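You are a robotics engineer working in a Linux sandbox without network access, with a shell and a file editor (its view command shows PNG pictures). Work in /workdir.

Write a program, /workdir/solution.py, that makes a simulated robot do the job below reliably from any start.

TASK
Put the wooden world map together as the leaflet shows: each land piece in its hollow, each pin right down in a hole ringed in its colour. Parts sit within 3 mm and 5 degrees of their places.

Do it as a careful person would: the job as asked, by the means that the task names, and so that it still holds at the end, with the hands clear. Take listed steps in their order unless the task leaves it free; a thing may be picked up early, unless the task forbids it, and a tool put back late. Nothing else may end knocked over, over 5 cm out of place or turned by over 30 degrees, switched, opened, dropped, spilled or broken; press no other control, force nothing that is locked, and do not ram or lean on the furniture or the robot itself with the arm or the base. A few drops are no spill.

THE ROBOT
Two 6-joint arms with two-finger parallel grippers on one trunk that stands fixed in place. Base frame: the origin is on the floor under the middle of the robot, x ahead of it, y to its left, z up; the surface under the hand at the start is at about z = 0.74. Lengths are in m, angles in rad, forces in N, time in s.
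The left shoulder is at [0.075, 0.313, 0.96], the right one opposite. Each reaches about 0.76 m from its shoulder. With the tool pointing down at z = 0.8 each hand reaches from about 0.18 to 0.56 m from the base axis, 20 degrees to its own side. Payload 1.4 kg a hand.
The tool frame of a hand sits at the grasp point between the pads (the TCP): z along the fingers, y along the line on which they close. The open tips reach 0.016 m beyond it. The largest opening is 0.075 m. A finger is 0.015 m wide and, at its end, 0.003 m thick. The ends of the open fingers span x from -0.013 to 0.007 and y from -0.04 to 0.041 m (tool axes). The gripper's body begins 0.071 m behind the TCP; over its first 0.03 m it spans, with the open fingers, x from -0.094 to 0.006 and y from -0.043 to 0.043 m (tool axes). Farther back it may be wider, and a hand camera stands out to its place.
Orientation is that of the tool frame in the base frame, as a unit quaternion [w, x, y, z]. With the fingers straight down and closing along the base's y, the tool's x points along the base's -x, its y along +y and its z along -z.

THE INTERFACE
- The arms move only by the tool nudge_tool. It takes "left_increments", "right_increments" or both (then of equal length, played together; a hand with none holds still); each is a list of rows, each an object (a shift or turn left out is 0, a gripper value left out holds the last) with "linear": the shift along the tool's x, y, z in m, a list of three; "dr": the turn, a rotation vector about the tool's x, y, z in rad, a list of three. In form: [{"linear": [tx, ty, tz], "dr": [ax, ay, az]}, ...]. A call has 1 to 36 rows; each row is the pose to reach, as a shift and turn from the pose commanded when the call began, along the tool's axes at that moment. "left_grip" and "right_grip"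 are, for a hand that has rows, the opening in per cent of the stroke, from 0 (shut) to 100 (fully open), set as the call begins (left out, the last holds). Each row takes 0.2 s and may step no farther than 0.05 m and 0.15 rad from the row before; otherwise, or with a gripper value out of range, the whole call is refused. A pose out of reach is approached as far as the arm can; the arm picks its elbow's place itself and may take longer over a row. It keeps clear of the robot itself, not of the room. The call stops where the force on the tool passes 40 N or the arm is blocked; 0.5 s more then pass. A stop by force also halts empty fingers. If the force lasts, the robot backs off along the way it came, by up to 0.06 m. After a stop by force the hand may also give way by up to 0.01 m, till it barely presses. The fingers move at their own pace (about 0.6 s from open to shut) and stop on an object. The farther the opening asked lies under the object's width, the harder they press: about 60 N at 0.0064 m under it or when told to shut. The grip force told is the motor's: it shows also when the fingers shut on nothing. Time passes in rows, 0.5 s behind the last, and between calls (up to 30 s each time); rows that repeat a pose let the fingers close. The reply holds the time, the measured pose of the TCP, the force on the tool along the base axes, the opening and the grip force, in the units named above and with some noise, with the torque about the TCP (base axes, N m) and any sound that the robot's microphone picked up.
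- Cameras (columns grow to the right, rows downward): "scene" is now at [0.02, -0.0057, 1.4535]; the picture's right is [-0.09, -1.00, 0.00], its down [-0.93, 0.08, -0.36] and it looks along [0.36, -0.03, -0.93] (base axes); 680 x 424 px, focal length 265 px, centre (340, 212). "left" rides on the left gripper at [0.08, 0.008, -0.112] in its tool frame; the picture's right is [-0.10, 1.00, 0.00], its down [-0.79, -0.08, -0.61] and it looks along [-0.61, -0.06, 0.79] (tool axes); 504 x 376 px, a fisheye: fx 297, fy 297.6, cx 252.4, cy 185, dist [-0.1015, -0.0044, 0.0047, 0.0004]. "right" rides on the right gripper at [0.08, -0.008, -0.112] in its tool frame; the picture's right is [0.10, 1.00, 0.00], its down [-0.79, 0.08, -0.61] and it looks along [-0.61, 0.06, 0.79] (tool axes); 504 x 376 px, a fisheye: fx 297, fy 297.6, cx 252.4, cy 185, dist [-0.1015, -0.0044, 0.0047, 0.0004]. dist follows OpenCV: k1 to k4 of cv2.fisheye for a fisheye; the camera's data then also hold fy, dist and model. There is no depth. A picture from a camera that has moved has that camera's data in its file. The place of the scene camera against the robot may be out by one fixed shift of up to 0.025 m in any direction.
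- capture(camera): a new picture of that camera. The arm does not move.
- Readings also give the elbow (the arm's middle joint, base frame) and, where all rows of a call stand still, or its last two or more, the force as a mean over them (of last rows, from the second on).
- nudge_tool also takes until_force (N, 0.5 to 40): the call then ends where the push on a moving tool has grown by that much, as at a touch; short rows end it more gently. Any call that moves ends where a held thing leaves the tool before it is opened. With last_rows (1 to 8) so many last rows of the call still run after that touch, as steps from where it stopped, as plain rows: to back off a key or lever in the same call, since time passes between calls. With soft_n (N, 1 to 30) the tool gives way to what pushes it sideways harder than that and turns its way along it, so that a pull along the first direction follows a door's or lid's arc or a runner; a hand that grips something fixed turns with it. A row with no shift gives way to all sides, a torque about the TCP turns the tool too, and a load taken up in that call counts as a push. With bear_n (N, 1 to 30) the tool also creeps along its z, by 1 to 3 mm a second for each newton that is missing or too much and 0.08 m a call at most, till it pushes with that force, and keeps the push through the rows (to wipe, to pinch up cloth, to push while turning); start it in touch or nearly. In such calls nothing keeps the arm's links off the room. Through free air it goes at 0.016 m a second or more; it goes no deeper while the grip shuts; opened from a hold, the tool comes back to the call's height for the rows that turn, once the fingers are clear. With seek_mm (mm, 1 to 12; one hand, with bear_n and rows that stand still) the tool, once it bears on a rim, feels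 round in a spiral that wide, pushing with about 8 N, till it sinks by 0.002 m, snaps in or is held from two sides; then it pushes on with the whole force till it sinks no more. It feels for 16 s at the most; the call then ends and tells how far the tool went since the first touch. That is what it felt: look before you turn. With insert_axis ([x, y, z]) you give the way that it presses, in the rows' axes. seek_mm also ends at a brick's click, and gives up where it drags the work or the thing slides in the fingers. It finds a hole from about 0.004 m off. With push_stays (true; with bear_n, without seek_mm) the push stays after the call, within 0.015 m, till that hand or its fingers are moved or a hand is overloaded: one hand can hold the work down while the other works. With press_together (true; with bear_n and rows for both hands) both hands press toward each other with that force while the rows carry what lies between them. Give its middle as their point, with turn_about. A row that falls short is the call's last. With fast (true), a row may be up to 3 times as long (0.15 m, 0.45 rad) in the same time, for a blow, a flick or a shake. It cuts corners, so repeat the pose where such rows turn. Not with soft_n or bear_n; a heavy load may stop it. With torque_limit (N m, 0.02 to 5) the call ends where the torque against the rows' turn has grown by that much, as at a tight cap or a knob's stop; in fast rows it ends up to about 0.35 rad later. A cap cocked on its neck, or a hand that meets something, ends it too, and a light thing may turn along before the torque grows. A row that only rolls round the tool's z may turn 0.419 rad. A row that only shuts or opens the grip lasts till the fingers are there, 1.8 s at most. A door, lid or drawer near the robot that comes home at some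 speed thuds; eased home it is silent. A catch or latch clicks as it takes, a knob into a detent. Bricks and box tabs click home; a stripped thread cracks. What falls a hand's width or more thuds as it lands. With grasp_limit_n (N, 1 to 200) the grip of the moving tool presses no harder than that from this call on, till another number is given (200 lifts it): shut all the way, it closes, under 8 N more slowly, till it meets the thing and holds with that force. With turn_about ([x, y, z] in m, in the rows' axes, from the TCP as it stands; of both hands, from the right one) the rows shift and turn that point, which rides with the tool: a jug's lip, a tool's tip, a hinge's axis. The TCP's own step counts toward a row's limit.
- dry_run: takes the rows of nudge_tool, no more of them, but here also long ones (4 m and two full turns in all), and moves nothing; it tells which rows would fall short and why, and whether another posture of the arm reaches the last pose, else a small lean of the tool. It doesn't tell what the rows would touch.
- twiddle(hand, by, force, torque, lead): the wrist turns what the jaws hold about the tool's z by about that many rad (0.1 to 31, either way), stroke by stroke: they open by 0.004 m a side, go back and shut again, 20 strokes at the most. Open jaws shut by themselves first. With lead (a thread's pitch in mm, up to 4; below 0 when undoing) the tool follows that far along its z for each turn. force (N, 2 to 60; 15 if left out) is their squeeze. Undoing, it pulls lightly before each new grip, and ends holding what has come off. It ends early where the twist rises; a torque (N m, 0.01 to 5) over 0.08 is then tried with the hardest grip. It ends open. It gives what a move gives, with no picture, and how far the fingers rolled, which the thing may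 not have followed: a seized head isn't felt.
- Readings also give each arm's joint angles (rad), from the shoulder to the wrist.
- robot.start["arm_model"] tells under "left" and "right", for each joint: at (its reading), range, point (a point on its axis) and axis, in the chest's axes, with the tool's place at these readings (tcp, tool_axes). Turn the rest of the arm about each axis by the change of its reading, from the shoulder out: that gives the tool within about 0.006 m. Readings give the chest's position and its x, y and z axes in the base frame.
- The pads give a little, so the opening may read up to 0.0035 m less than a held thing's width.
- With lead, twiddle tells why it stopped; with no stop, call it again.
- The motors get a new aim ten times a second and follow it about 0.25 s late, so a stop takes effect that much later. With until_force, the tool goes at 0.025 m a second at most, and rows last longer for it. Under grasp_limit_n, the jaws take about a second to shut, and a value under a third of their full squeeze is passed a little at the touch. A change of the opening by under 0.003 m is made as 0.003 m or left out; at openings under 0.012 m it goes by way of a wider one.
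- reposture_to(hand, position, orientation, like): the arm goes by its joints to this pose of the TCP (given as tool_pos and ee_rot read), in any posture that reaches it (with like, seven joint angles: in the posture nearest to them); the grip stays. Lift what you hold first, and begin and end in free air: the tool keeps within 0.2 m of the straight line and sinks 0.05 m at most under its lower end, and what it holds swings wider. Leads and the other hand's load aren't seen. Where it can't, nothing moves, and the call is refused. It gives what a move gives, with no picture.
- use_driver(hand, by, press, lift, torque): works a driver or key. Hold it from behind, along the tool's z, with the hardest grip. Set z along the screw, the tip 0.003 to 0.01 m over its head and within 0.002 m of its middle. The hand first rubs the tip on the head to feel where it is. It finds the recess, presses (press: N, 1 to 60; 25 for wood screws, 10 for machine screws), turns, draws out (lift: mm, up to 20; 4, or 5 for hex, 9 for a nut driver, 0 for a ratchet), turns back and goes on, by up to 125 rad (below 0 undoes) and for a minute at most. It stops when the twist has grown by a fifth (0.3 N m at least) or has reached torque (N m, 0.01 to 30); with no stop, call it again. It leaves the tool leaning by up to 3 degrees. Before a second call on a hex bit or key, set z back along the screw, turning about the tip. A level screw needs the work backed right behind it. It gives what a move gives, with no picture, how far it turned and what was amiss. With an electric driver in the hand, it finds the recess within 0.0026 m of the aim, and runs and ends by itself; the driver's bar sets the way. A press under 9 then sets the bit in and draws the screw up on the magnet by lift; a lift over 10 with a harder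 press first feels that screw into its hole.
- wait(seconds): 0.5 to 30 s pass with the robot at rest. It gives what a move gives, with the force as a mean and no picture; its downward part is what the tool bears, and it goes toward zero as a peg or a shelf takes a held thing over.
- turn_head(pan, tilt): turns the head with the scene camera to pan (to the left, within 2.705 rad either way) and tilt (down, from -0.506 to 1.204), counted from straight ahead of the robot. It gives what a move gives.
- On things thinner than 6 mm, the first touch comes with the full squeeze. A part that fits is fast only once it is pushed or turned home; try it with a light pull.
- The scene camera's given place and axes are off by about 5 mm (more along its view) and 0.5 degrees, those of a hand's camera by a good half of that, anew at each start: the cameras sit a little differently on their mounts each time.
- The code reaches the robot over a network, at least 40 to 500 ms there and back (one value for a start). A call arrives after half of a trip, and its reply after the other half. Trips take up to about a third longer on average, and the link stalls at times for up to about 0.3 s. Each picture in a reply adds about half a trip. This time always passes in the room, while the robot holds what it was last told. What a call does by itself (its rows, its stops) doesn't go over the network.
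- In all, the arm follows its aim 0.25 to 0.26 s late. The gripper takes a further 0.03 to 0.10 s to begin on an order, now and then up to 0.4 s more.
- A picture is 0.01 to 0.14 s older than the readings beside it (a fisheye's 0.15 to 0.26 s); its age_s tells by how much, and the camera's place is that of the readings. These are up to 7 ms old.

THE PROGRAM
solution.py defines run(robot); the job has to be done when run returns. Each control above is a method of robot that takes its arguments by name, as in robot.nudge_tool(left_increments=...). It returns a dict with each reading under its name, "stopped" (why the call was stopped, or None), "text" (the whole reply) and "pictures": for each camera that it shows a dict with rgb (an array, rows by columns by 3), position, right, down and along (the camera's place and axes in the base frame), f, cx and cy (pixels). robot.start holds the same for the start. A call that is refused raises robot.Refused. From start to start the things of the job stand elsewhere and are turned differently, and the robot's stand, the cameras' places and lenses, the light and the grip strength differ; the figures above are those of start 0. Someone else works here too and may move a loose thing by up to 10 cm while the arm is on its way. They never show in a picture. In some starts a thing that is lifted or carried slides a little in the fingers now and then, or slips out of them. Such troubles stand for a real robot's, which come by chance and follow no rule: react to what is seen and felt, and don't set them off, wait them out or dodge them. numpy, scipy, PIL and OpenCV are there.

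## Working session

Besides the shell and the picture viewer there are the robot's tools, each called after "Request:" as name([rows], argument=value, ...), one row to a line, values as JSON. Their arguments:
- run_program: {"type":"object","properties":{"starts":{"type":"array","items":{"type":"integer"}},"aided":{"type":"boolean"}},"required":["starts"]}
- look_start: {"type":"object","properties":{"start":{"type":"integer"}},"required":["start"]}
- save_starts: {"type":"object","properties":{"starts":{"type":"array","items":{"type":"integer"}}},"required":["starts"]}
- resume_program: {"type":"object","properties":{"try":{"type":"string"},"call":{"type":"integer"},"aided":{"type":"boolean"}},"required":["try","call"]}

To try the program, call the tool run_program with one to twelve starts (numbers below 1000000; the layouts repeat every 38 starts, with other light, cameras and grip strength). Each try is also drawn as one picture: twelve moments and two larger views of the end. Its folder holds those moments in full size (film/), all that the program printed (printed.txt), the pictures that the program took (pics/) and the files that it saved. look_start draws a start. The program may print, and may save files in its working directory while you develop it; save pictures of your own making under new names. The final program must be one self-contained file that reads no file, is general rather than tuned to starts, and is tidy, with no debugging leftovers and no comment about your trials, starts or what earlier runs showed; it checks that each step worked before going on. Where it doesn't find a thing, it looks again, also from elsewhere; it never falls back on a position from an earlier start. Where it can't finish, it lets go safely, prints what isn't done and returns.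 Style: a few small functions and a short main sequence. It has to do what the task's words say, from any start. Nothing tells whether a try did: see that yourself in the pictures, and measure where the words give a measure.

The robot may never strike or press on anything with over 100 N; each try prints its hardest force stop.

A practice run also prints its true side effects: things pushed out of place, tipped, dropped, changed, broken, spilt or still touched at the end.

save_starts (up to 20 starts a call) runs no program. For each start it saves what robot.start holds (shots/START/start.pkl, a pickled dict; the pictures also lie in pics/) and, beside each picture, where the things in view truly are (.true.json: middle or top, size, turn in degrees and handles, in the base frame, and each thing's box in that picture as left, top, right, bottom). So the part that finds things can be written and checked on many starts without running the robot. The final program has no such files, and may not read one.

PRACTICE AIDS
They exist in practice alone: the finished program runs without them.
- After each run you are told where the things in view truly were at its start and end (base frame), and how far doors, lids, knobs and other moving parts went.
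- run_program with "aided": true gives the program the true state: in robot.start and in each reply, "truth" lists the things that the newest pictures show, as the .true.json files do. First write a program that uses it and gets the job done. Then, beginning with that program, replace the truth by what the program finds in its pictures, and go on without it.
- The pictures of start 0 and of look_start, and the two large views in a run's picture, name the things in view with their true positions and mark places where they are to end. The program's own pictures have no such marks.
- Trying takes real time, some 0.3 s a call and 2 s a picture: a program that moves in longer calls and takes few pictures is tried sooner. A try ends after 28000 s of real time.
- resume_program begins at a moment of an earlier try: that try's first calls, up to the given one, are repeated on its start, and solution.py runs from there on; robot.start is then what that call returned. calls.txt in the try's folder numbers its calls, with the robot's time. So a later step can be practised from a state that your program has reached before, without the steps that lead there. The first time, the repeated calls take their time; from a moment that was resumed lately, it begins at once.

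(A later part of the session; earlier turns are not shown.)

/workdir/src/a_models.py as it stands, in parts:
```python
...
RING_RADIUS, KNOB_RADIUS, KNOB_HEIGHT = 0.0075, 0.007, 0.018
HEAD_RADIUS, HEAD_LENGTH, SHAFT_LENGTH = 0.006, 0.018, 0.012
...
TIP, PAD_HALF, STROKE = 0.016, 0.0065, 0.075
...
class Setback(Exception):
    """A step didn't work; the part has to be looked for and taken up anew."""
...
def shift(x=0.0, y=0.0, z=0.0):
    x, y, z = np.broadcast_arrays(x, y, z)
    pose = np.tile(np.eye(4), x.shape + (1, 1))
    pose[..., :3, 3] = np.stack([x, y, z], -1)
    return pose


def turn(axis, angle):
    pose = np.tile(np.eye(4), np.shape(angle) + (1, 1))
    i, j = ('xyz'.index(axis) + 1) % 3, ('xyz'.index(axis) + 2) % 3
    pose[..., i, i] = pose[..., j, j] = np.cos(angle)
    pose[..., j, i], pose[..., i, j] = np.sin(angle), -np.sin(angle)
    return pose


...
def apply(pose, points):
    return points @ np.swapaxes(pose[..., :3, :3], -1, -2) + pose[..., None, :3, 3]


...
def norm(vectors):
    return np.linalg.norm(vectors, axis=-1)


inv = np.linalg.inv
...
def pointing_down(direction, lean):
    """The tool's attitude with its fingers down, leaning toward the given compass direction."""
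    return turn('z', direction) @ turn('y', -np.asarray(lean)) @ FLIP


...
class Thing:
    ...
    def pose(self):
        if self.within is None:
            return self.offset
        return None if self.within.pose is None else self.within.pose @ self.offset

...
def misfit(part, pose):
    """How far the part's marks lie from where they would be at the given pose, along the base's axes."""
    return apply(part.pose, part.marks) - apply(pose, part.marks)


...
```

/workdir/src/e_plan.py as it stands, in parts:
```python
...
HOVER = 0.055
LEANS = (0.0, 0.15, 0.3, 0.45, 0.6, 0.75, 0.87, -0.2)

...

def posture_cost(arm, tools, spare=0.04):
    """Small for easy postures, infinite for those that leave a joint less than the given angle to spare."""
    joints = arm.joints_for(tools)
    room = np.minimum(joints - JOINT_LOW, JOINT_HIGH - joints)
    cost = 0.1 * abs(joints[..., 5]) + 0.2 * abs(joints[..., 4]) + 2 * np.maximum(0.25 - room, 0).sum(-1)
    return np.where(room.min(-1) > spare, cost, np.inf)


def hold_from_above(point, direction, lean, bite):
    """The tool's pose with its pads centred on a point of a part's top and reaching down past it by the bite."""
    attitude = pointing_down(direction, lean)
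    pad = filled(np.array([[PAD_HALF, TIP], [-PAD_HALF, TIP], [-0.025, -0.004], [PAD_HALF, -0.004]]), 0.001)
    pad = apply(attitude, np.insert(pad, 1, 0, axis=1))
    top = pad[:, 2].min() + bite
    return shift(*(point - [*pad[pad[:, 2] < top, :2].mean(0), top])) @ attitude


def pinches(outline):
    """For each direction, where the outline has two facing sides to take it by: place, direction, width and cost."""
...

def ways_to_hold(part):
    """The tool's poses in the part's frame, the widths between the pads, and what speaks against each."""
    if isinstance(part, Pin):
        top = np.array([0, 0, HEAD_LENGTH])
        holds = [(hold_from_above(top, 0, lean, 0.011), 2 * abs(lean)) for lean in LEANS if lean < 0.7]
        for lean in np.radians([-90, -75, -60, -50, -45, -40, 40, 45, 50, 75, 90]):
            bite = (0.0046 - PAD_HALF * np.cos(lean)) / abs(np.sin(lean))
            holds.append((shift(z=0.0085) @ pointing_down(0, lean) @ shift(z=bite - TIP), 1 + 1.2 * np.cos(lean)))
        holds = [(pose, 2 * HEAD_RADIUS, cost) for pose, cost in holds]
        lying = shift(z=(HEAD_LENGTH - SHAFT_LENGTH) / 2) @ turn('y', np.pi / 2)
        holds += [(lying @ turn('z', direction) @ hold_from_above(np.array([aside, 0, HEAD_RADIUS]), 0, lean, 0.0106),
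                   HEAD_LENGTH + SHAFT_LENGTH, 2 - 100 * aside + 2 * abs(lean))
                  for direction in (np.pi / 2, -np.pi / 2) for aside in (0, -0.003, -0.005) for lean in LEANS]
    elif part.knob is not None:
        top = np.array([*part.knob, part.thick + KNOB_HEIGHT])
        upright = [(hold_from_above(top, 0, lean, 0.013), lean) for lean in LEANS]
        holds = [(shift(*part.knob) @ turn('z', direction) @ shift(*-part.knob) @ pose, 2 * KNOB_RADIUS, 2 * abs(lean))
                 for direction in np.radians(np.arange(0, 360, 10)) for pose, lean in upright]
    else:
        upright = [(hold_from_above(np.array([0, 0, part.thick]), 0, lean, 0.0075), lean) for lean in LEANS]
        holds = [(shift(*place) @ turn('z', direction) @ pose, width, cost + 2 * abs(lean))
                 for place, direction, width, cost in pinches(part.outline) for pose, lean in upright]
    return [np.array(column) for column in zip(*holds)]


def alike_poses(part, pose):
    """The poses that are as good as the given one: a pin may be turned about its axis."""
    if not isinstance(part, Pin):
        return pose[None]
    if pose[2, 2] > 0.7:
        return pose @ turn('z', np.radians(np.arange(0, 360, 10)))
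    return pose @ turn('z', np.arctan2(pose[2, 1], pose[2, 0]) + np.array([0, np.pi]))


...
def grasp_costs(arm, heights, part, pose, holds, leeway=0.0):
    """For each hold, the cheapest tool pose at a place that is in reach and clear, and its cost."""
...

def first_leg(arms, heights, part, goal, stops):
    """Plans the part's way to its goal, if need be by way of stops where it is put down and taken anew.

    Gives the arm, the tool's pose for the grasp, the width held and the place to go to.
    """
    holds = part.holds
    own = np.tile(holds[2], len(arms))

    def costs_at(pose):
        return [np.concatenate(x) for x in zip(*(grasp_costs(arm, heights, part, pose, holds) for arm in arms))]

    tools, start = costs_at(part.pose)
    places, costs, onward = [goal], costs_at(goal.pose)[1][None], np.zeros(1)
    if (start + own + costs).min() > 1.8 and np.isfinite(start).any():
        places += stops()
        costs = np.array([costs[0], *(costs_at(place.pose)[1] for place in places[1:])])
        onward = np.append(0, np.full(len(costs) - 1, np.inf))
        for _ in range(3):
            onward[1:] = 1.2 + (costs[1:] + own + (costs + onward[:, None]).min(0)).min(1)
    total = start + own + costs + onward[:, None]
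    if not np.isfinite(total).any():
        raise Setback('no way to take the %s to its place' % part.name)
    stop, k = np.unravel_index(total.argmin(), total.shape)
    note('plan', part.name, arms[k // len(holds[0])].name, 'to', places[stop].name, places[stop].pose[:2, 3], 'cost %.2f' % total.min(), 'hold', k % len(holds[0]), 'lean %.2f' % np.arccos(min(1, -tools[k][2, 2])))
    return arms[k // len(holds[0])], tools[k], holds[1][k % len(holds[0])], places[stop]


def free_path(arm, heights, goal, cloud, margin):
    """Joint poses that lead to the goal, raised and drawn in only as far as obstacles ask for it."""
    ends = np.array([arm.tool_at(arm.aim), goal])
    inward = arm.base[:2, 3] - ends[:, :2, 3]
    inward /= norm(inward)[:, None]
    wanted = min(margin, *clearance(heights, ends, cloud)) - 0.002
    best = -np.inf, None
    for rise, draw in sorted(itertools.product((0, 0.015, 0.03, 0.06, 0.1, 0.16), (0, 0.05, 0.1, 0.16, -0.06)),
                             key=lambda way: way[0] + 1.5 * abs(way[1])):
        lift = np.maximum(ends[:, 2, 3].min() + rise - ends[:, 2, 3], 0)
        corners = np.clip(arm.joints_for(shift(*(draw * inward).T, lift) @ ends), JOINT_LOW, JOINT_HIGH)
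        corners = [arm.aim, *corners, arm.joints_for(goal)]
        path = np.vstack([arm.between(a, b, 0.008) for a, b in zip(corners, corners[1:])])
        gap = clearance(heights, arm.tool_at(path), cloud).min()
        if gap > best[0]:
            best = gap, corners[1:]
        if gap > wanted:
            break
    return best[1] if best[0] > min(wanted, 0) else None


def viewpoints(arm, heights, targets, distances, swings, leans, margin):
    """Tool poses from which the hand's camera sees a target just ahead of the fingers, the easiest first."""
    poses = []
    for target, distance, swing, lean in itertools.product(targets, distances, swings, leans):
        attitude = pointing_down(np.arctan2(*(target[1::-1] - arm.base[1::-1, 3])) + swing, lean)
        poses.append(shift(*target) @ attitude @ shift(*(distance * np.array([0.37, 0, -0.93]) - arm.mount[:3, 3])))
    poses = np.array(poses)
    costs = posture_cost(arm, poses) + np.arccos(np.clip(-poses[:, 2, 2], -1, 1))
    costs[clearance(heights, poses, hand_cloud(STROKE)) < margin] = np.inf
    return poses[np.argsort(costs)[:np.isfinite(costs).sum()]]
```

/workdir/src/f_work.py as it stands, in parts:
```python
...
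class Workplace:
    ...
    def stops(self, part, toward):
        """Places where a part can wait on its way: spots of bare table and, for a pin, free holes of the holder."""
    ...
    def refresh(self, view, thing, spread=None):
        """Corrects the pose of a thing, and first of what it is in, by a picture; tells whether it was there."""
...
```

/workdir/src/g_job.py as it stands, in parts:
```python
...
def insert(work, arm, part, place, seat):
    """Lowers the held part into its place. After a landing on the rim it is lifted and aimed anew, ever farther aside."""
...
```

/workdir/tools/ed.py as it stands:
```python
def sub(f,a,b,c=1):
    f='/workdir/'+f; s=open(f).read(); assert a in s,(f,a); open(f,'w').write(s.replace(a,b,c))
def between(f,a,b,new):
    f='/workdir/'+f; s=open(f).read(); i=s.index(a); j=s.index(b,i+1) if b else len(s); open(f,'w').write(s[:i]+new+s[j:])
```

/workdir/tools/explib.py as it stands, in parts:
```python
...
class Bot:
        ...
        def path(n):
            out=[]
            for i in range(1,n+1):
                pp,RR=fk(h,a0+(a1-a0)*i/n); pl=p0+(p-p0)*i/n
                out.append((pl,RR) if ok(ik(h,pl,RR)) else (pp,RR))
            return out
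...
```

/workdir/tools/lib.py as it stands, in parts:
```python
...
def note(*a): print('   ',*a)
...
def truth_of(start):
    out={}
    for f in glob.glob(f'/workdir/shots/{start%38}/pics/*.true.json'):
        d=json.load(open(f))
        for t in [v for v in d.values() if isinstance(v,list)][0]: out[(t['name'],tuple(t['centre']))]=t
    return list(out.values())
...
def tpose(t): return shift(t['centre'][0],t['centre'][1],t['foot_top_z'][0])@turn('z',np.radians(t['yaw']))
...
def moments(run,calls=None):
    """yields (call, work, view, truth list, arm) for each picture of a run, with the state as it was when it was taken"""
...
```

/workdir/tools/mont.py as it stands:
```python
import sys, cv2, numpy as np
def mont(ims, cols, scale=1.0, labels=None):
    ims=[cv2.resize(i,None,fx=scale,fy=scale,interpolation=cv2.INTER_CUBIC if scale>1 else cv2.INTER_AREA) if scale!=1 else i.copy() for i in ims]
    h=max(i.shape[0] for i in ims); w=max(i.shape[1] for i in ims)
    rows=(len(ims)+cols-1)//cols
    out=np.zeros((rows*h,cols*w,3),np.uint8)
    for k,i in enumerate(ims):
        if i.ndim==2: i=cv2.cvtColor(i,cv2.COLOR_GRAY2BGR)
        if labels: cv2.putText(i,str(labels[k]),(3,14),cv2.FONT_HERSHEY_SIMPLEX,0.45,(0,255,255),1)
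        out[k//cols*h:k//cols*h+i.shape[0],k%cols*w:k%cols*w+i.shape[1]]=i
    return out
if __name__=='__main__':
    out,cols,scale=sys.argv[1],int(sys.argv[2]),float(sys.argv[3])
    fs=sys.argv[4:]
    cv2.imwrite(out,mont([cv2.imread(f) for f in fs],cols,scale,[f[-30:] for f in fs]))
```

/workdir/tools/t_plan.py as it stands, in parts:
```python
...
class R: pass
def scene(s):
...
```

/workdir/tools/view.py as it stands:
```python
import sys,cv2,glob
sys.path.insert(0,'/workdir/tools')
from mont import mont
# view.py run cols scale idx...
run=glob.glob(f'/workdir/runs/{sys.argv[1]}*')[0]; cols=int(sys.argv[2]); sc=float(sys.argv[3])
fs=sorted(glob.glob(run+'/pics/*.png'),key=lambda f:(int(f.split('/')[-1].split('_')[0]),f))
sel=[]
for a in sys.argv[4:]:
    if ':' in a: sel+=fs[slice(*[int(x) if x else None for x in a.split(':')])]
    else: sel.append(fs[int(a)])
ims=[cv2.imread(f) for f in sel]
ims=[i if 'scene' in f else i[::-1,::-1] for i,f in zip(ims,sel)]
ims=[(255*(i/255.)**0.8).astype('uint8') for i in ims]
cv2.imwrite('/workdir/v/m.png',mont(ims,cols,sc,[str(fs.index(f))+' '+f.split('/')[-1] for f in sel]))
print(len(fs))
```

```bash
cd /workdir && cat > tools/t_chk.py <<'E'
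import sys; sys.path.insert(0,'/workdir/tools')
from lib import *
import lib,os,re
lib.note=lambda *a:None
for d in sorted(sum([glob.glob('/workdir/runs/%s*'%a) for a in sys.argv[2:]],[])):
    run=os.path.basename(d); want={}
    for l in open(d+'/printed.txt'):
        m=re.match(r'\s*\[(\d+) p(\d+).*CHECK (%s) .*T\[.*?\] \[(.*?),'%sys.argv[1],l)
        if m: want.setdefault(int(m[1]),[]).append((m[3],m[4],m[2]))
    for call,w,v,T,arm in moments(run,set(want)):
        for name,foot,pi in want[call]:
            p=[p for p in w.pieces if p.name==name][0]; s='%s %d p%s %-9s %s'%(run[:3]+run[9:],call,pi,name[:9],foot)
            b0=w.board.offset
            for sp in ([0.002,0.002,0.003,.03,.03,.03],[0.002,0.002,0.003,.03,.03,.03,3],[0.0006,0.0006,0.0003,.01,.01,.01,3]):
                w.board.offset=b0; p.offset,p.within=np.eye(4),p.hollow
                ok=w.refresh(v,p,sp); off=misfit(p,p.hollow.pose)*1000
                s+=' | %5.1f %5.1f %5.1f top %4.1f'%(*off.mean(0),off[:,2].max())
            ray=(p.pose-v.pose)[:3,3]; print(s,'ang %.0f d %.0f'%(np.degrees(np.arccos(-ray[2]/norm(ray))),norm(ray)*1000))
E
python tools/t_chk.py Greenland 017 018
```

```text
0171 70 p29 Greenland 0.754 |   0.3  -0.4   0.0 top  0.6 |   0.4  -0.4   0.7 top  1.3 |   0.1  -0.5   0.1 top  0.2 ang 17 d 210
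0172 68 p30 Greenland 0.754 |  -0.8  -0.8   2.1 top  2.3 |  -0.3  -0.4   0.5 top  0.7 |   0.0  -0.3  -0.0 top  0.1 ang 24 d 209
0172 465 p166 Greenland 0.754 |  -1.1   0.9   1.9 top  2.3 |   0.3  -0.2  -1.0 top -0.6 |  -0.2   0.2  -0.1 top  0.2 ang 30 d 220
01720 75 p33 Greenland 0.754 |  -1.3  -1.1   0.8 top  1.4 |  -1.0  -1.0  -0.2 top  0.5 |  -0.9  -0.8  -0.1 top  0.1 ang 23 d 204
0173 83 p36 Greenland 0.754 |  -0.7  -0.9   0.2 top  0.3 |   0.1  -0.5  -1.2 top -0.8 |  -0.4  -0.7  -0.2 top -0.1 ang 36 d 193
0177 71 p31 Greenland 0.754 |   0.1   0.8   0.9 top  1.4 |   0.3   1.0   1.8 top  2.1 |  -0.3   0.5   0.1 top  0.2 ang 23 d 202
0178 71 p31 Greenland 0.754 |   0.8   0.9   0.7 top  1.5 |   0.5   0.9   0.1 top  1.0 |   0.4   0.7  -0.0 top  0.2 ang 25 d 205
01820 79 p35 Greenland 0.754 |  -0.7  -0.3   1.5 top  1.6 |  -0.5  -0.3   0.9 top  1.2 |   0.0  -0.2   0.0 top  0.1 ang 22 d 206
01820 459 p172 Greenland 0.754 |  -0.3   0.4   0.7 top  0.8 |   0.4  -0.1  -0.7 top -0.6 |   0.0   0.1  -0.0 top  0.0 ang 30 d 222
01822 90 p40 Greenland 0.754 |  -1.2  -0.8   1.4 top  1.5 |  -0.7  -0.6   0.0 top  0.3 |  -0.5  -0.6  -0.1 top  0.0 ang 23 d 197
01826 75 p32 Greenland 0.754 |  -2.0  -2.1   1.9 top  2.1 |  -0.6  -1.1  -0.7 top -0.4 |  -0.8  -1.1  -0.2 top -0.1 ang 36 d 194
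01826 77 p33 Greenland 0.754 |  -1.7  -1.6   3.1 top  3.5 |  -0.9  -1.2   0.2 top  0.8 |  -0.6  -0.9  -0.1 top -0.0 ang 22 d 221
01826 81 p35 Greenland 0.754 |  -1.6  -1.6   2.8 top  3.2 |  -0.8  -1.2   0.1 top  0.5 |  -0.6  -0.9  -0.1 top -0.1 ang 22 d 220
01826 83 p36 Greenland 0.754 |   0.1  -2.5   3.1 top  3.9 |  -0.4  -0.5  -2.6 top -1.7 |  -0.1  -1.0  -0.2 top  0.0 ang 22 d 219
01826 109 p45 Greenland 0.754 |  -1.1  -1.6   2.5 top  3.6 |  -0.4  -0.9   0.1 top  1.1 |  -0.4  -0.6  -0.1 top  0.3 ang 26 d 199
01826 111 p46 Greenland 0.754 |  -1.1  -0.9   2.8 top  3.3 |  -0.4  -0.5   0.1 top  0.5 |  -0.2  -0.3  -0.0 top  0.2 ang 21 d 222
01826 115 p48 Greenland 0.754 |  -1.3  -1.1   3.2 top  3.8 |  -0.4  -0.6  -0.2 top  0.4 |  -0.3  -0.4  -0.1 top  0.2 ang 22 d 221
01826 117 p49 Greenland 0.754 |   0.4  -1.4   2.5 top  2.8 |  -0.0   0.5  -2.7 top -2.2 |   0.2  -0.4  -0.1 top  0.0 ang 22 d 219
01826 139 p57 Greenland 0.754 |  -1.2  -1.4   2.3 top  2.6 |  -0.4  -0.7  -0.6 top -0.2 |  -0.4  -0.8  -0.1 top  0.1 ang 23 d 202
01826 141 p58 Greenland 0.754 |  -1.2  -1.2   2.6 top  3.2 |  -0.3  -0.8  -0.7 top  0.0 |  -0.5  -0.8  -0.1 top  0.2 ang 21 d 219
01826 145 p60 Greenland 0.754 |  -1.3  -1.3   2.7 top  3.1 |  -0.5  -0.8  -0.2 top  0.1 |  -0.4  -0.7  -0.1 top  0.1 ang 22 d 219
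01826 147 p61 Greenland 0.754 |   0.3  -2.0   2.8 top  3.3 |  -0.0  -0.1  -2.6 top -2.1 |   0.1  -0.8  -0.2 top -0.0 ang 22 d 218
01826 171 p69 Greenland 0.754 |  -1.1  -0.7   2.1 top  2.4 |  -0.2  -0.8  -0.9 top -0.3 |  -0.3  -0.6  -0.0 top  0.1 ang 19 d 196
01826 173 p70 Greenland 0.754 |  -1.2  -1.4   2.9 top  3.3 |  -0.4  -1.0   0.0 top  0.7 |  -0.3  -0.8  -0.0 top  0.1 ang 21 d 219
01826 177 p72 Greenland 0.754 |  -1.4  -1.3   3.1 top  3.4 |  -0.6  -1.0   0.4 top  0.8 |  -0.3  -0.7  -0.0 top -0.0 ang 22 d 220
01826 179 p73 Greenland 0.754 |   0.4  -1.9   2.6 top  3.1 |   0.1  -0.2  -2.2 top -1.7 |   0.2  -0.8  -0.1 top -0.0 ang 22 d 217
01826 205 p82 Greenland 0.754 |  -1.0  -1.8   2.5 top  3.0 |  -0.3  -1.1   0.1 top  0.5 |  -0.1  -0.9  -0.1 top -0.0 ang 26 d 199
01826 207 p83 Greenland 0.754 |  -1.5  -1.4   3.7 top  3.9 |  -0.5  -1.0   0.9 top  1.3 |  -0.1  -0.8   0.0 top  0.1 ang 22 d 220
01826 211 p85 Greenland 0.754 |  -0.9  -1.3   2.9 top  3.3 |  -0.2  -1.0   0.3 top  0.7 |   0.0  -0.7  -0.0 top  0.0 ang 22 d 221
01826 213 p86 Greenland 0.754 |   0.8  -1.9   2.7 top  3.1 |   0.4  -0.1  -2.5 top -2.0 |   0.5  -0.8  -0.2 top -0.0 ang 22 d 218
01834 116 p45 Greenland 0.754 |  -0.2  -0.1  -0.7 top -0.6 |   0.7   0.1  -1.3 top -1.1 |  -0.5  -0.3  -0.5 top -0.3 ang 56 d 169
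01834 479 p174 Greenland 0.754 |  -1.0  -0.3   1.2 top  1.6 |  -0.3  -0.0  -0.5 top  0.0 |  -0.4  -0.0  -0.1 top  0.2 ang 30 d 303
0187 73 p32 Greenland 0.754 |   1.3   0.5   0.9 top  1.4 |   1.4   0.6   1.5 top  1.9 |   0.7   0.2   0.0 top  0.1 ang 23 d 202
0189 72 p31 Greenland 0.754 |   1.1  -0.0   0.9 top  1.4 |   1.3   0.1   1.9 top  2.3 |   0.6  -0.2   0.1 top  0.1 ang 17 d 202
```

```bash
cd /workdir && sed -n 240,300p runs/018_start9/printed.txt | grep -v candidate | cut -c1-200; echo; grep -n "plan\|SETB\|BRING\|streaks\|survey" runs/018_start9/printed.txt | sed -n 18,70p | cut -c1-200
```

```text
   [240 p94 t520]   refresh pin holder 1.00 [-1.99  0.23  1.88 -1.08  0.47 15.2 ] 
   [240 p94 t520]   refresh green pin 1.00 [ 0.48 -0.06 -0.36 -0.44  1.22 -0.  ] 
   [241 p94 t522] at [-2.46  0.61 -0.56  0.98 -5.24  0.41] [-0.7 -0.2  0.8]
   [242 p95 t522]   refresh pin holder 0.99 [-1.08  0.71 -0.56  0.5   2.54 -4.49] 
   [242 p95 t522]   refresh green pin 0.94 [-0.33  0.02  0.16 -0.21 -0.33  0.01] 
   [244 p95 t525] at [-0.8   1.02 -0.63  1.91 -4.34  2.29] [-0.1  0.7  0.2]
   [245 p95 t527] width 12.0 10.4
   [246 p96 t527]   refresh pin holder 0.94 [ 0.78 -0.2   0.07 -0.19  1.61  1.13] 
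   [246 p96 t527]   refresh green pin 0.00 [-0.15  0.04  0.2   0.65 -0.89 -0.  ] UNSEEN
   [249 p97 t537]   refresh green pin 1.00 [-0.11  0.03  0.12 -0.56  0.11  0.  ] 
   [249 p97 t537]   refresh board 0.84 [ 0.38  1.63 -0.97 -2.34 -3.13  1.88] 
   [249 p97 t537]   refresh Asia 0.94 [ 0.78  0.31 -0.73 -0.99  3.27 -0.04] 
   [251 p98 t539]   refresh green pin 1.00 [ 0.15 -0.06 -0.03 -0.18  0.56 -0.  ] 
   [251 p98 t539]   refresh board 0.85 [-0.6  -0.08 -0.45  0.85  2.1   1.33] 
   [251 p98 t539]   refresh Asia 0.98 [ 0.01 -0.15 -0.06 -1.27 -0.98 -5.81] 
   [251 p98 t539] INSERT green pin [-0.56  0.19 16.86] [ 0.39 -1.84  5.24] [-0.9  0.9 -0.2] T[0.381, -0.253] [0.773, 0.803] t1
   [253 p99 t543]   refresh green pin 1.00 [-0.18  0.06  0.07 -0.44  0.21 -0.  ] 
   [253 p99 t543]   refresh board 0.73 [ 0.27 -0.23 -1.37 -1.77 -0.95 -2.28] 
   [253 p99 t543]   refresh Asia 0.93 [-0.01  0.01  0.05 -1.29  0.22  1.89] 
   [253 p99 t543] INSERT green pin [ 4.88 -8.35 12.04] [-45.45  12.94  -1.36] [-1.3  2.4  3. ] T[0.386, -0.261] [0.768, 0.798] t3
   [255 p100 t548]   refresh green pin 1.00 [ 0.62 -0.24 -0.11  0.86  1.52 -0.  ] 
   [255 p100 t548]   refresh board 0.69 [-0.11 -0.03  0.49  0.04  1.39  0.94] 
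   [255 p100 t548]   refresh Asia 0.91 [ 0.45  0.18 -0.01  0.3  -0.79  0.45] 
   [255 p100 t548] INSERT green pin [0.31 1.41 8.85] [-29.69   9.81  -0.27] [0.4 0.9 3.7] T[0.382, -0.252] [0.765, 0.795] t2
   [256] STOPPED stopped in row 36 (left hand): the arm was blocked; the commanded pose is now the measured one
   [256 p100 t558] PUSHED [0. 0. 0. 0. 0. 0.] [-4.0, 10.4, 7.6]
   [258 p101 t559]   refresh green pin 1.00 [-0.91  0.31  1.66 -0.41 -1.07  0.  ] 
   [258 p101 t559]   refresh board 0.54 [  2.12  -2.3   -0.05  -3.49  -2.43 -10.7 ] UNSEEN
   [258 p101 t559] SETBACK the hole in Asia is no longer where it was
   [261 p101 t574] RESYNC [  9.83  -0.96  17.31 -22.2  -83.39   1.01]
   [268 p102 t589]   streaks [0.9  0.52]
   [270 p103 t594]   streaks [0.   1.18]
   [272 p104 t600]   streaks [1.96 1.56]
   [276 p105 t609] survey [('board', [0.352, -0.125]), ('leafl', [0.533, -0.124]), ('pin h', [0.514, 0.207]), ('Green', [0.437, -0.067]), ('South', [0.304, -0.049]), ('North', [0.395, 0.014]), ('Austr
   [278 p106 t616]   streaks [0.51 1.21]

158:   [172 p69 t383] plan Africa right to hollow [ 0.34 -0.14] cost 0.11 hold 72 lean 0.02
181:   [194 p77 t420] BRING Asia hollow cpu 21
184:   [196 p78 t425] plan Asia right to hollow [ 0.39 -0.24] cost 0.09 hold 80 lean 0.03
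204:   [215 p85 t457] BRING blue pin hole in Australia cpu 21
205:   [215 p85 t457] plan blue pin left to hole in Australia [ 0.3  -0.28] cost 1.24 hold 4 lean 0.60
238:   [238 p93 t514] BRING green pin hole in Asia cpu 22
239:   [238 p93 t514] plan green pin left to hole in Asia [ 0.37 -0.25] cost 1.80 hold 14 lean 0.87
268:   [258 p101 t559] SETBACK the hole in Asia is no longer where it was
276:   [268 p102 t589]   streaks [0.9  0.52]
283:   [270 p103 t594]   streaks [0.   1.18]
290:   [272 p104 t600]   streaks [1.96 1.56]
291:   [276 p105 t609] survey [('board', [0.352, -0.125]), ('leafl', [0.533, -0.124]), ('pin h', [0.514, 0.207]), ('Green', [0.437, -0.067]), ('South', [0.304, -0.049]), ('North', [0.395, 0.014]), ('A
298:   [278 p106 t616]   streaks [0.51 1.21]
304:   [280 p107 t620]   streaks [1.72 0.  ]
305:   [280 p107 t620] plan green pin left to spot on the table [0.27 0.34] cost 4.66 hold 16 lean 0.00
325:   [300 p111 t658]   streaks [0.13 0.99]
338:   [302 p112 t663]   streaks [1.1  0.13]
351:   [304 p113 t669]   streaks [1.18 0.59]
352:   [308 p114 t678] survey [('board', [0.352, -0.125]), ('leafl', [0.533, -0.124]), ('pin h', [0.514, 0.203]), ('Green', [0.437, -0.067]), ('South', [0.304, -0.049]), ('North', [0.395, 0.014]), ('A
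359:   [310 p115 t684]   streaks [0.42 1.53]
366:   [312 p116 t689]   streaks [0.98 0.79]
373:   [314 p117 t695]   streaks [1.65 0.72]
386:   [316 p118 t699]   streaks [1.92 2.11]
399:   [318 p119 t704]   streaks [1.41 0.61]
412:   [320 p120 t710]   streaks [1.22 1.15]
421:   [327 p123 t729] survey [('board', [0.352, -0.125]), ('leafl', [0.533, -0.124]), ('pin h', [0.514, 0.207]), ('Green', [0.437, -0.067]), ('South', [0.304, -0.049]), ('North', [0.395, 0.014]), ('A
428:   [329 p124 t735]   streaks [0.46 0.73]
435:   [331 p125 t739]   streaks [0.34 0.49]
442:   [333 p126 t746]   streaks [1.93 1.13]
455:   [335 p127 t750]   streaks [0.96 1.78]
468:   [337 p128 t754]   streaks [0.03 1.63]
469:   [337 p128 t754] plan green pin left to hole in Asia [ 0.38 -0.25] cost 2.15 hold 14 lean 0.70
471:   [340 p129 t764] SETBACK the green pin is no longer where it was
478:   [343 p130 t772]   streaks [1.66 1.9 ]
485:   [345 p131 t776]   streaks [0.75 0.16]
492:   [347 p132 t782]   streaks [1.03 1.5 ]
493:   [351 p133 t792] survey [('board', [0.352, -0.125]), ('leafl', [0.533, -0.124]), ('pin h', [0.514, 0.207]), ('Green', [0.437, -0.067]), ('South', [0.304, -0.049]), ('North', [0.395, 0.014]), ('A
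500:   [353 p134 t797]   streaks [0.82 0.74]
507:   [355 p135 t802]   streaks [1.09 0.73]
514:   [357 p136 t808]   streaks [2.39 1.09]
527:   [359 p137 t812]   streaks [0.22 1.77]
540:   [361 p138 t817]   streaks [1.83 0.43]
553:   [363 p139 t823]   streaks [0.85 1.99]
562:   [370 p142 t842] survey [('board', [0.352, -0.125]), ('leafl', [0.533, -0.124]), ('pin h', [0.514, 0.207]), ('Green', [0.437, -0.067]), ('South', [0.304, -0.049]), ('North', [0.395, 0.014]), ('A
569:   [372 p143 t848]   streaks [1.14 2.75]
576:   [374 p144 t852]   streaks [0.63 0.34]
583:   [376 p145 t859]   streaks [1.66 1.38]
596:   [378 p146 t863]   streaks [2.25 0.59]
609:   [380 p147 t867]   streaks [3.23 0.11]
610:   [380 p147 t867] plan green pin left to hole in Asia [ 0.38 -0.25] cost 2.27 hold 14 lean 0.70
612:   [383 p148 t876] SETBACK the green pin is no longer where it was
619:   [386 p149 t884]   streaks [0.84 1.05]
626:   [388 p150 t889]   streaks [1.05 0.91]
```

```bash
cd /workdir && python tools/view.py 018_start9 3 1 98 99 100 101 102 129
```

```text
169
```

View /workdir/v/m.png

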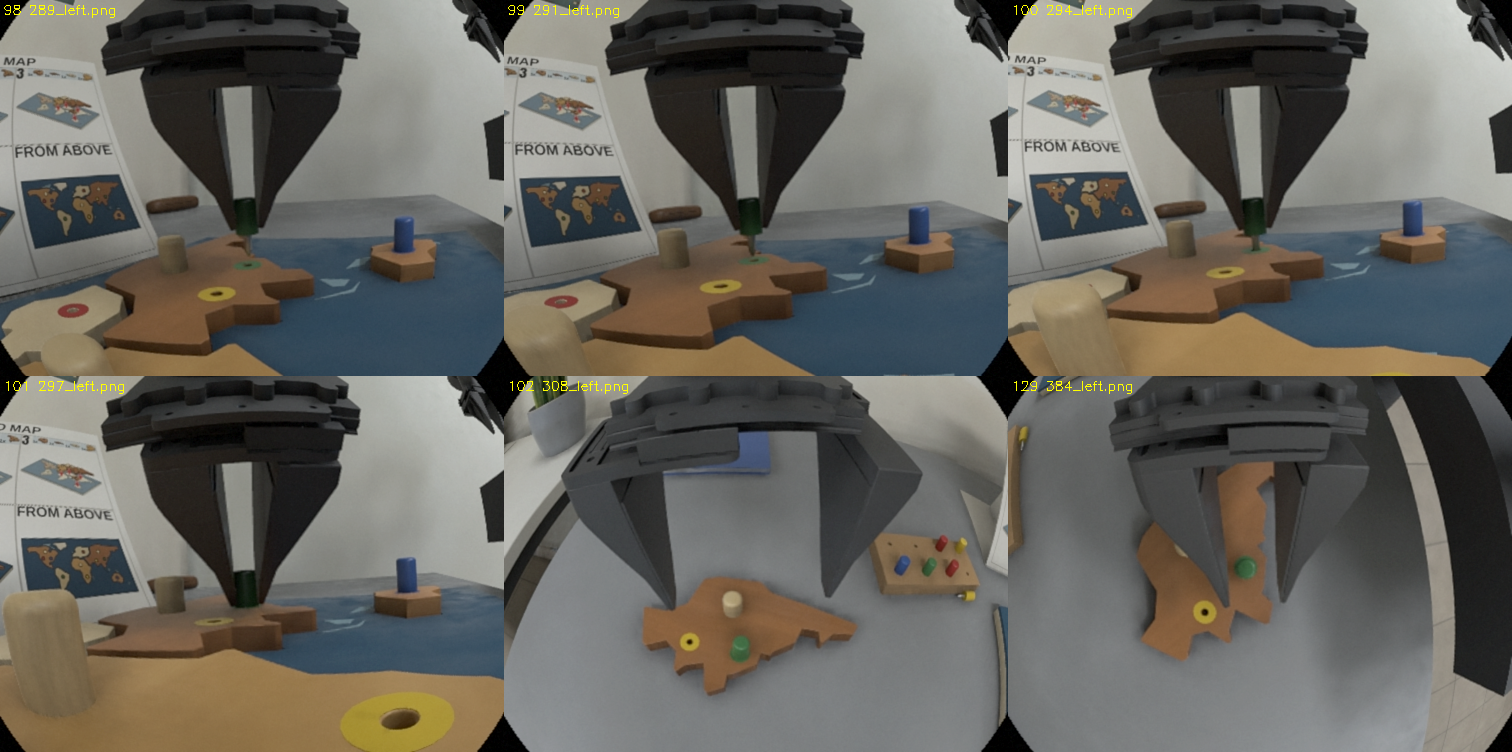

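```bash
cd /workdir && cat tools/t_plan.py; python tools/view.py 018_start7 2 1.4 114 115; cp v/m.png v/a.png; grep -n "yellow\|streak" runs/018_start9/printed.txt | head -20 | cut -c1-160
```

```text
import sys,time; sys.path.insert(0,'/workdir/tools')
from lib import *
import lib
class R: pass
def scene(s):
    r=R(); r.start=pickle.load(open(f'/workdir/shots/{s}/start.pkl','rb'))
    w=Workplace(r); T=truth_of(s); by={t['name']:t for t in T}
    w.board.put(tpose(by['map board'])); w.not_table=np.array([[0.17,y] for y in np.arange(-.8,.8,.01)])
    if 'map leaflet' in by:
        t=by['map leaflet']; w.leaflet.put(shift(*t['centre'][:2],TABLE)@turn('z',np.radians(t['yaw']+90))@shift(-t['size'][1]/2))
    for p in w.pieces:
        if NAMES[p.name] in by: p.put(tpose(by[NAMES[p.name]]))
    pins=[t for t in T if 'map pin' in t['name']]; up=[t for t in pins if t['tilt']<10]
    if 'pin holder' in by: w.holder.put(tpose(by['pin holder']))
    elif up:
        P=apply(inv(tpose(up[0])),np.array([t['centre'] for t in up]))
        w.holder.put(levelled(tpose(up[0])@shift(*(P.min(0)+[.054,.018,0])[:2])))
    for t in pins:
        free=[p for p in w.pins if p.pose is None and t['name'].startswith(p.colour)]
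        if not free: continue
        if t['tilt']<10:
            h=min(w.holder.holes,key=lambda h:norm(h.pose[:3,3]-t['centre'])); free[0].put(h.pose,h)
        else: free[0].put(shift(*t['centre'][:2],TABLE+HEAD_RADIUS)@turn('z',np.radians(t['yaw']))@turn('y',np.pi/2)@shift(z=-.003))
    return w
if __name__=='__main__':
    notes=[]
    lib.note=lambda *a: notes.append(a)
    def bring(w,part,goal):
        if part.pose is None: out.append(part.name[:3]+'?'); part.put(goal.pose,goal); return
        txt=''
        for _ in range(5):
            try: arm,tool,width,place=first_leg(w.arms,height_map(w.things(but=part)),part,goal,lambda:w.stops(part,goal.pose[:3,3]))
            except Setback: txt+='NOWAY'; part.put(goal.pose,goal); break
            part.put(part.pose); hold=inv(part.pose)@tool
            tools,c=grasp_costs(arm,height_map(w.things(but=part)),part,place.pose,(hold[None],np.array([width])))
            l1,l2=np.degrees(np.arccos(np.clip([-tool[2,2],-tools[0][2,2]],-1,1)))+.5
            txt+='%s%d>%d%s '%(arm.name[0].upper(),l1,l2,'' if place is goal else place.name[0])
            part.put(tools[0]@inv(hold),place if place.depth else None)
            if place is goal: break
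        if len(txt)>8 or max(l1 if 'NO' not in txt else 99,l2 if 'NO' not in txt else 99)>40: out.append(part.name[:3]+('/'+goal.within.name[:3] if isinstance(part,Pin) else '')+':'+txt.strip())
    lib.bring=bring
    for s in map(int,sys.argv[1:]):
        out=[]; w=scene(s); t=time.time(); lib.place_pieces(w); lib.place_pins(w)
        print(s,'%.0fs'%(time.time()-t),' | '.join(out),flush=True)
120
10:   [45 p21 t126] pins ['yellow', None, 'red', 'red', 'green', 'green', 'blue', 'blue']
14:   [50 p23 t147] pins ['yellow', None, 'red', 'red', 'green', 'green', 'blue', 'blue']
15:   [50 p23 t147]   candidate yellow pin level 0.740 score 0.88 share 0.91 gap -2.6 [496.51 163.14 743.32]
16:   [50 p23 t147]   candidate yellow pin level 0.740 score 0.87 share 0.90 gap -2.5 [498.55 145.27 743.35]
17:   [50 p23 t147]   candidate yellow pin level 0.740 score 0.74 share 0.68 gap -11.2 [502.19 158.05 734.7 ]
18:   [50 p23 t147]   candidate yellow pin level 0.740 score 0.71 share 0.91 gap -2.9 [498.81 145.15 742.93]
19:   [50 p23 t147]   candidate yellow pin level 0.740 score 0.70 share 0.90 gap -2.2 [496.27 163.24 743.63]
20:   [50 p23 t147]   candidate yellow pin level 0.761 score 0.75 share 0.83 gap 2.2 [494.51 165.03 748.04]
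21:   [50 p23 t147]   candidate yellow pin level 0.761 score 0.74 share 0.82 gap 1.3 [496.97 146.75 747.13]
22:   [50 p23 t147]   candidate yellow pin level 0.761 score 0.66 share 0.77 gap -39.1 [505.99 154.11 724.5 ]
23:   [50 p23 t147]   candidate yellow pin level 0.761 score 0.65 share 0.73 gap -16.5 [502.29 138.15 729.41]
24:   [50 p23 t147]   candidate yellow pin level 0.761 score 0.63 share 0.75 gap 1.6 [494.74 164.75 747.44]
25:   [50 p23 t147]   candidate yellow pin level 0.761 score 0.63 share 0.76 gap -13.3 [502.98 140.35 732.51]
26:   [50 p23 t147]   streaks [71.51  0.  ]
276:   [268 p102 t589]   streaks [0.9  0.52]
283:   [270 p103 t594]   streaks [0.   1.18]
290:   [272 p104 t600]   streaks [1.96 1.56]
298:   [278 p106 t616]   streaks [0.51 1.21]
304:   [280 p107 t620]   streaks [1.72 0.  ]
325:   [300 p111 t658]   streaks [0.13 0.99]
```

View /workdir/v/a.png

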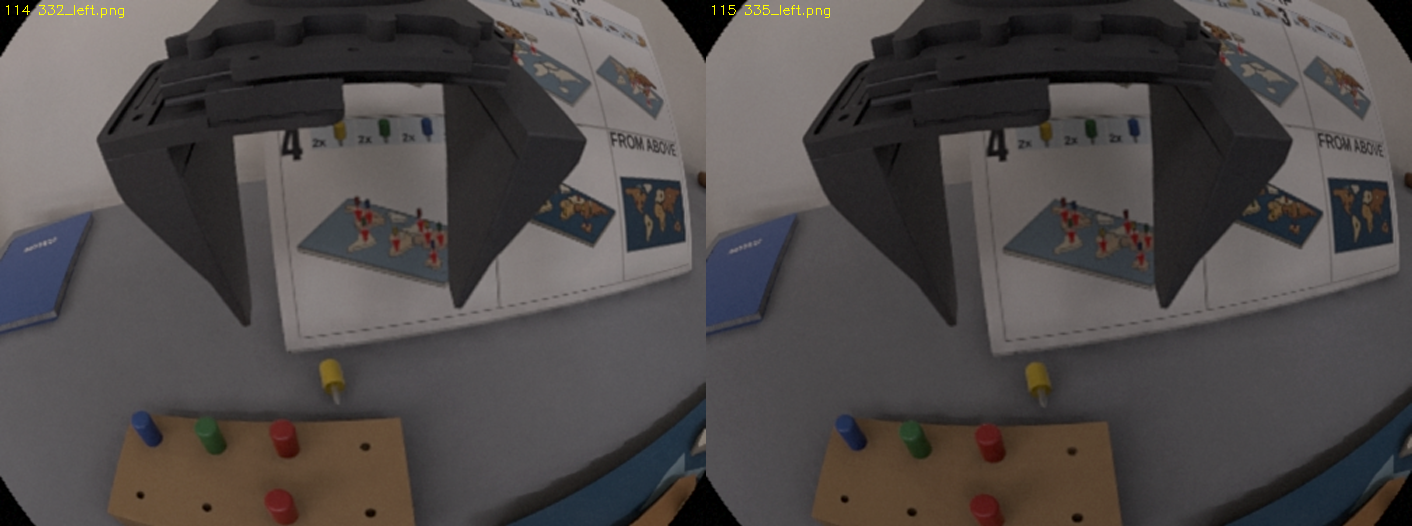

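```bash
cd /workdir && python tools/view.py 018_start9 2 1.4 21 23; python - <<'E'
import sys; sys.path.insert(0,'/workdir/tools')
from lib import *
for s in range(38):
    T=truth_of(s); by={t['name']:t for t in T}
    pins=[t for t in T if 'map pin' in t['name']]
    for t in pins:
        if t['tilt']>10:
            h=by.get('pin holder')
            print(s,len(pins),t['name'],t['centre'],t['yaw'],t['size'],'holder',h and (h['centre'][:2],h['yaw'],apply(inv(tpose(h)),np.array([t['centre']]))[0][:2]*1000))
E
```

```text
169
7 8 yellow map pin [0.627, 0.199, 0.746] -94.0 [0.012, 0.012, 0.03] holder None
8 8 blue map pin [0.358, 0.287, 0.746] 3.0 [0.012, 0.012, 0.03] holder None
9 3 yellow map pin [0.509, 0.148, 0.746] 6.0 [0.012, 0.012, 0.03] holder ([0.544, 0.201], -82.0, array([ 47.61, -42.04]))
17 8 blue map pin [0.409, 0.301, 0.746] -38.0 [0.012, 0.012, 0.03] holder None
17 8 yellow map pin [0.437, 0.202, 0.746] 96.0 [0.012, 0.012, 0.03] holder None
20 8 yellow map pin [0.429, 0.311, 0.746] -148.0 [0.012, 0.012, 0.03] holder None
20 8 yellow map pin [0.412, 0.375, 0.746] -18.0 [0.012, 0.012, 0.03] holder None
22 8 yellow map pin [0.407, 0.261, 0.746] -32.0 [0.012, 0.012, 0.03] holder None
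24 7 blue map pin [0.443, 0.377, 0.746] 174.0 [0.012, 0.012, 0.03] holder None
26 8 blue map pin [0.393, 0.183, 0.746] 57.0 [0.012, 0.012, 0.03] holder None
27 7 yellow map pin [0.525, 0.059, 0.746] -42.0 [0.012, 0.012, 0.03] holder ([0.485, 0.2], -85.0, array([143.95,  27.56]))
```

View /workdir/v/m.png

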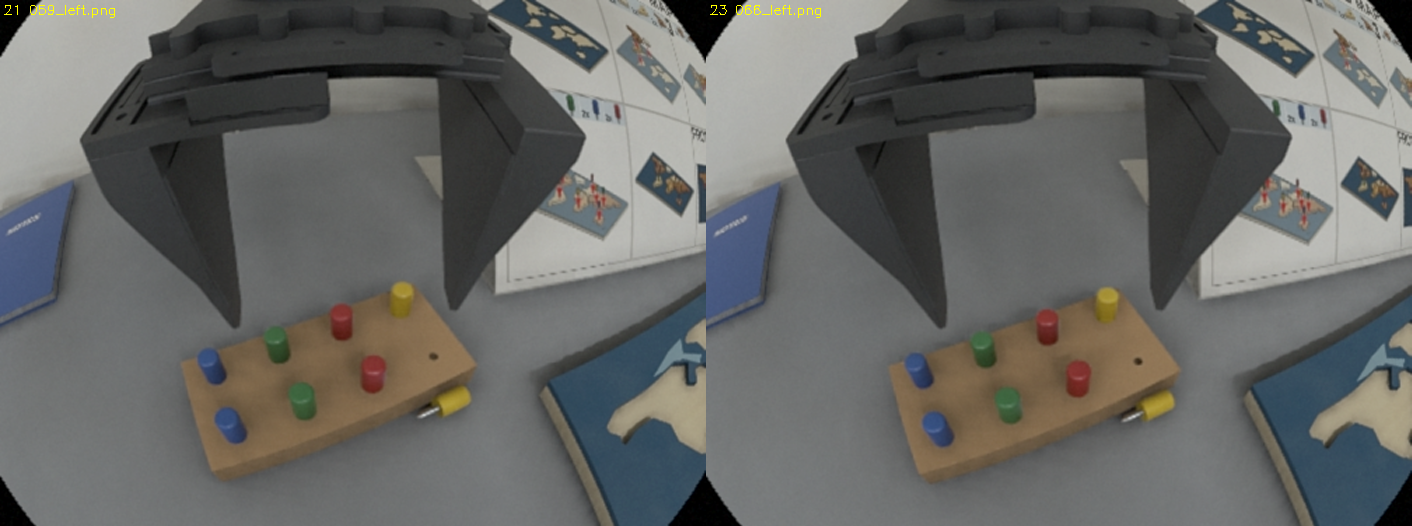

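```bash
cd /workdir && cp -r src src_v4 && cat tools/ed.py && cat > /tmp/e1.py <<'E'
import sys; sys.path.insert(0,'/workdir/tools')
from ed import *
f='e_plan'
between(f,'def ways_to_hold','def alike_poses','''def ways_to_hold_pin():
    """From above, from the side at various angles to its axis, and end to end while it lies."""
    top, lying = np.array([0, 0, HEAD_LENGTH]), shift(z=(HEAD_LENGTH - SHAFT_LENGTH) / 2) @ turn('y', np.pi / 2)
    yield from ((hold_from_above(top, lean, 0.011), 2 * HEAD_RADIUS, 0.0) for lean in LEANS if lean < 0.7)
    for angle in np.radians(np.outer((1, -1), (40, 45, 50, 60, 75, 90, 105, 120, 130))).ravel():
        bite = (0.0046 - PAD_HALF * abs(np.cos(angle))) / abs(np.sin(angle))
        yield shift(z=0.0085) @ pointing_down(0, angle) @ shift(z=bite - TIP), 2 * HEAD_RADIUS, 0.2
    for way, aside, lean in itertools.product((1, -1), (0, -0.003, -0.005, 0.003), LEANS):
        hold = turn('z', way * np.pi / 2) @ hold_from_above(np.array([aside, 0, HEAD_RADIUS]), lean, 0.0106)
        yield lying @ hold, HEAD_LENGTH + SHAFT_LENGTH, 2 + 100 * abs(aside)


def ways_to_hold_piece(piece):
    """By its knob if it has one, else by two of its sides."""
    if piece.knob is None:
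        top, bite, pinched = piece.thick, 0.007, pinches(piece.outline)
    else:
        top, bite = piece.thick + KNOB_HEIGHT, 0.013
        pinched = [(piece.knob, direction, 2 * KNOB_RADIUS, 0.0) for direction in np.radians(np.arange(0, 360, 10))]
    holds = [hold_from_above(np.array([0, 0, top]), lean, bite) for lean in LEANS]
    for (place, direction, width, cost), hold in itertools.product(pinched, holds):
        yield shift(*place) @ turn('z', direction) @ hold, width, cost


def ways_to_hold(part):
    """The tool's poses in the part's frame, the widths between the pads, and what speaks against each."""
    holds = ways_to_hold_pin() if isinstance(part, Pin) else ways_to_hold_piece(part)
    return [np.array(column) for column in zip(*holds)]


''')
sub(f,'def hold_from_above(point, direction, lean, bite):','def hold_from_above(point, lean, bite):')
sub(f,'attitude = pointing_down(direction, lean)\n    pad','attitude = pointing_down(0, lean)\n    pad')
sub(f,'0.87, -0.2)','0.87, -0.2, -0.4)')
sub(f,'''    cost = 0.1 * abs(joints[..., 5]) + 0.2 * abs(joints[..., 4]) + 2 * np.maximum(0.25 - room, 0).sum(-1)
''','''    cost = slant(tools) + abs(joints) @ [0, 0, 0, 0, 0.2, 0.1] + 2 * np.maximum(0.25 - room, 0).sum(-1)
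''')
sub(f,'def posture_cost','''def slant(tools):
    return np.arccos(np.clip(-tools[..., 2, 2], -1, 1))


def posture_cost''')
sub(f,"posture_cost(arm, poses) + np.arccos(np.clip(-poses[:, 2, 2], -1, 1))","posture_cost(arm, poses) + 3 * np.maximum(least_lean - slant(poses), 0)")
sub(f,"swings, leans, margin):","swings, leans, margin, least_lean=0.0):")
between(f,'def first_leg','def free_path','''def first_leg(arms, heights, part, goal, stops, leeway=0.0):
    """Plans the part's way to its goal, if need be by way of stops where it is put down and taken anew.

    Gives the arm, the tool's pose for the grasp, the width held and the place to go to.
    """
    widths, own = (np.tile(column, len(arms)) for column in part.holds[1:])

    def costs_at(pose):
        return map(np.concatenate, zip(*(grasp_costs(arm, heights, part, pose, part.holds, leeway) for arm in arms)))

    (tools, start), (last_tools, end) = costs_at(part.pose), costs_at(goal.pose)
    places, costs, onward = [goal], (end + 15 * np.maximum(slant(last_tools) - 0.65, 0))[None], np.zeros(1)
    if (start + own + costs).min() > 1.8 and np.isfinite(start).any():
        places += stops()
        costs = np.array([costs[0], *(list(costs_at(place.pose))[1] for place in places[1:])])
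        onward = np.append(0, np.full(len(costs) - 1, np.inf))
        for _ in range(4):
            onward[1:] = 1.2 + (costs[1:] + own + (costs + onward[:, None]).min(0)).min(1)
    total = start + own + costs + onward[:, None]
    if np.isfinite(total).any():
        stop, k = np.unravel_index(total.argmin(), total.shape)
        note('plan', part.name, arms[k * len(arms) // len(own)].name, 'to', places[stop].name, places[stop].pose[:2, 3], 'cost %.2f' % total.min(), 'hold', k % len(part.holds[0]), 'lean %.2f' % slant(tools[k]), 'leeway', leeway)
        return arms[k * len(arms) // len(own)], tools[k], widths[k], places[stop]
    if leeway:
        raise Setback('no way to take the %s to its place' % part.name)
    return first_leg(arms, heights, part, goal, stops, 0.002)


''')
E
python /tmp/e1.py && python - <<'E'
import re
f='/workdir/tools/t_plan.py'; s=open(f).read()
s=s.replace("def scene(s):\n    r=R()","def scene(s):\n    flip=s>=100; s%=100\n    r=R()").replace("np.radians(t['yaw']))@turn('y'","np.radians(t['yaw']+(-90 if flip else 90)))@turn('y'")
s=s.replace("(hold[None],np.array([width])))","(hold[None],np.array([width])),notes[-1][-1])").replace("txt+='%s%d>%d%s '%(arm.name[0].upper(),","txt+='%s%d>%d%s '%(arm.name[0].upper()+'!'*(notes[-1][-1]>0)+'='*int(abs(width-.03)<1e-9),")
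open(f,'w').write(s)
E
(python tools/t_plan.py 7 8 9 17 20 22 24 26 27 34 > /tmp/a.txt 2>&1 &  python tools/t_plan.py 107 108 109 117 120 122 124 126 127 > /tmp/b.txt 2>&1; wait); cat /tmp/a.txt /tmp/b.txt
```

```text
def sub(f,a,b,c=1):
    f='/workdir/'+f; s=open(f).read(); assert a in s,(f,a); open(f,'w').write(s.replace(a,b,c))
def between(f,a,b,new):
    f='/workdir/'+f; s=open(f).read(); i=s.index(a); j=s.index(b,i+1) if b else len(s); open(f,'w').write(s[:i]+new+s[j:])
7 2s yel/Afr:L26>26s R45>45
8 2s blu/Aus:L0>0s L40>50 | gre/Asi:L50>50
9 0s gre/Asi:L50>50 | yel/Asi:NOWAY | yel? | red? | gre? | blu? | red?
17 2s blu/Aus:L0>0s L40>50 | yel/Asi:L40>50
20 3s yel/Asi:L40>50h L0>0 | yel/Afr:L0>0s L40>50
22 1s yel/Asi:NOWAY
24 1s blu/Aus:L45>45 | yel?
26 2s Sou:NOWAY | blu/Aus:L0>0s L40>50 | gre/Asi:L50>50
27 4s Eur:R34>34s R0>0 | blu/Aus:L50>50 | gre/Asi:L50>50 | yel/Asi:L0>0s L40>50 | yel?
34 3s Gre:L0>0s R17>17 | blu/Aus:L50>50 | gre/Asi:L50>50 | yel/Asi:L50>50 | yel? | red/Eur:L50>50 | red?
Traceback (most recent call last):
  File "/workdir/tools/t_plan.py", line 43, in <module>
    out=[]; w=scene(s); t=time.time(); lib.place_pieces(w); lib.place_pins(w)
              ~~~~~^^^
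  File "/workdir/tools/t_plan.py", line 6, in scene
    r=R(); r.start=pickle.load(open(f'/workdir/shots/{s}/start.pkl','rb'))
                               ~~~~^^^^^^^^^^^^^^^^^^^^^^^^^^^^^^^^^^^^^^
FileNotFoundError: [Errno 2] No such file or directory: '/workdir/shots/107/start.pkl'Traceback (most recent call last):
  File "/tmp/e1.py", line 4, in <module>
    between(f,'def ways_to_hold','def alike_poses','''def ways_to_hold_pin():
    ~~~~~~~^^^^^^^^^^^^^^^^^^^^^^^^^^^^^^^^^^^^^^^^^^^^^^^^^^^^^^^^^^^^^^^^^^
        """From above, from the side at various angles to its axis, and end to end while it lies."""
        ^^^^^^^^^^^^^^^^^^^^^^^^^^^^^^^^^^^^^^^^^^^^^^^^^^^^^^^^^^^^^^^^^^^^^^^^^^^^^^^^^^^^^^^^^^^^
    ...<27 lines>...
    
    
    ''')
    ^^^^
  File "/workdir/tools/ed.py", line 4, in between
    f='/workdir/'+f; s=open(f).read(); i=s.index(a); j=s.index(b,i+1) if b else len(s); open(f,'w').write(s[:i]+new+s[j:])
                       ~~~~^^^
FileNotFoundError: [Errno 2] No such file or directory: '/workdir/e_plan'
```

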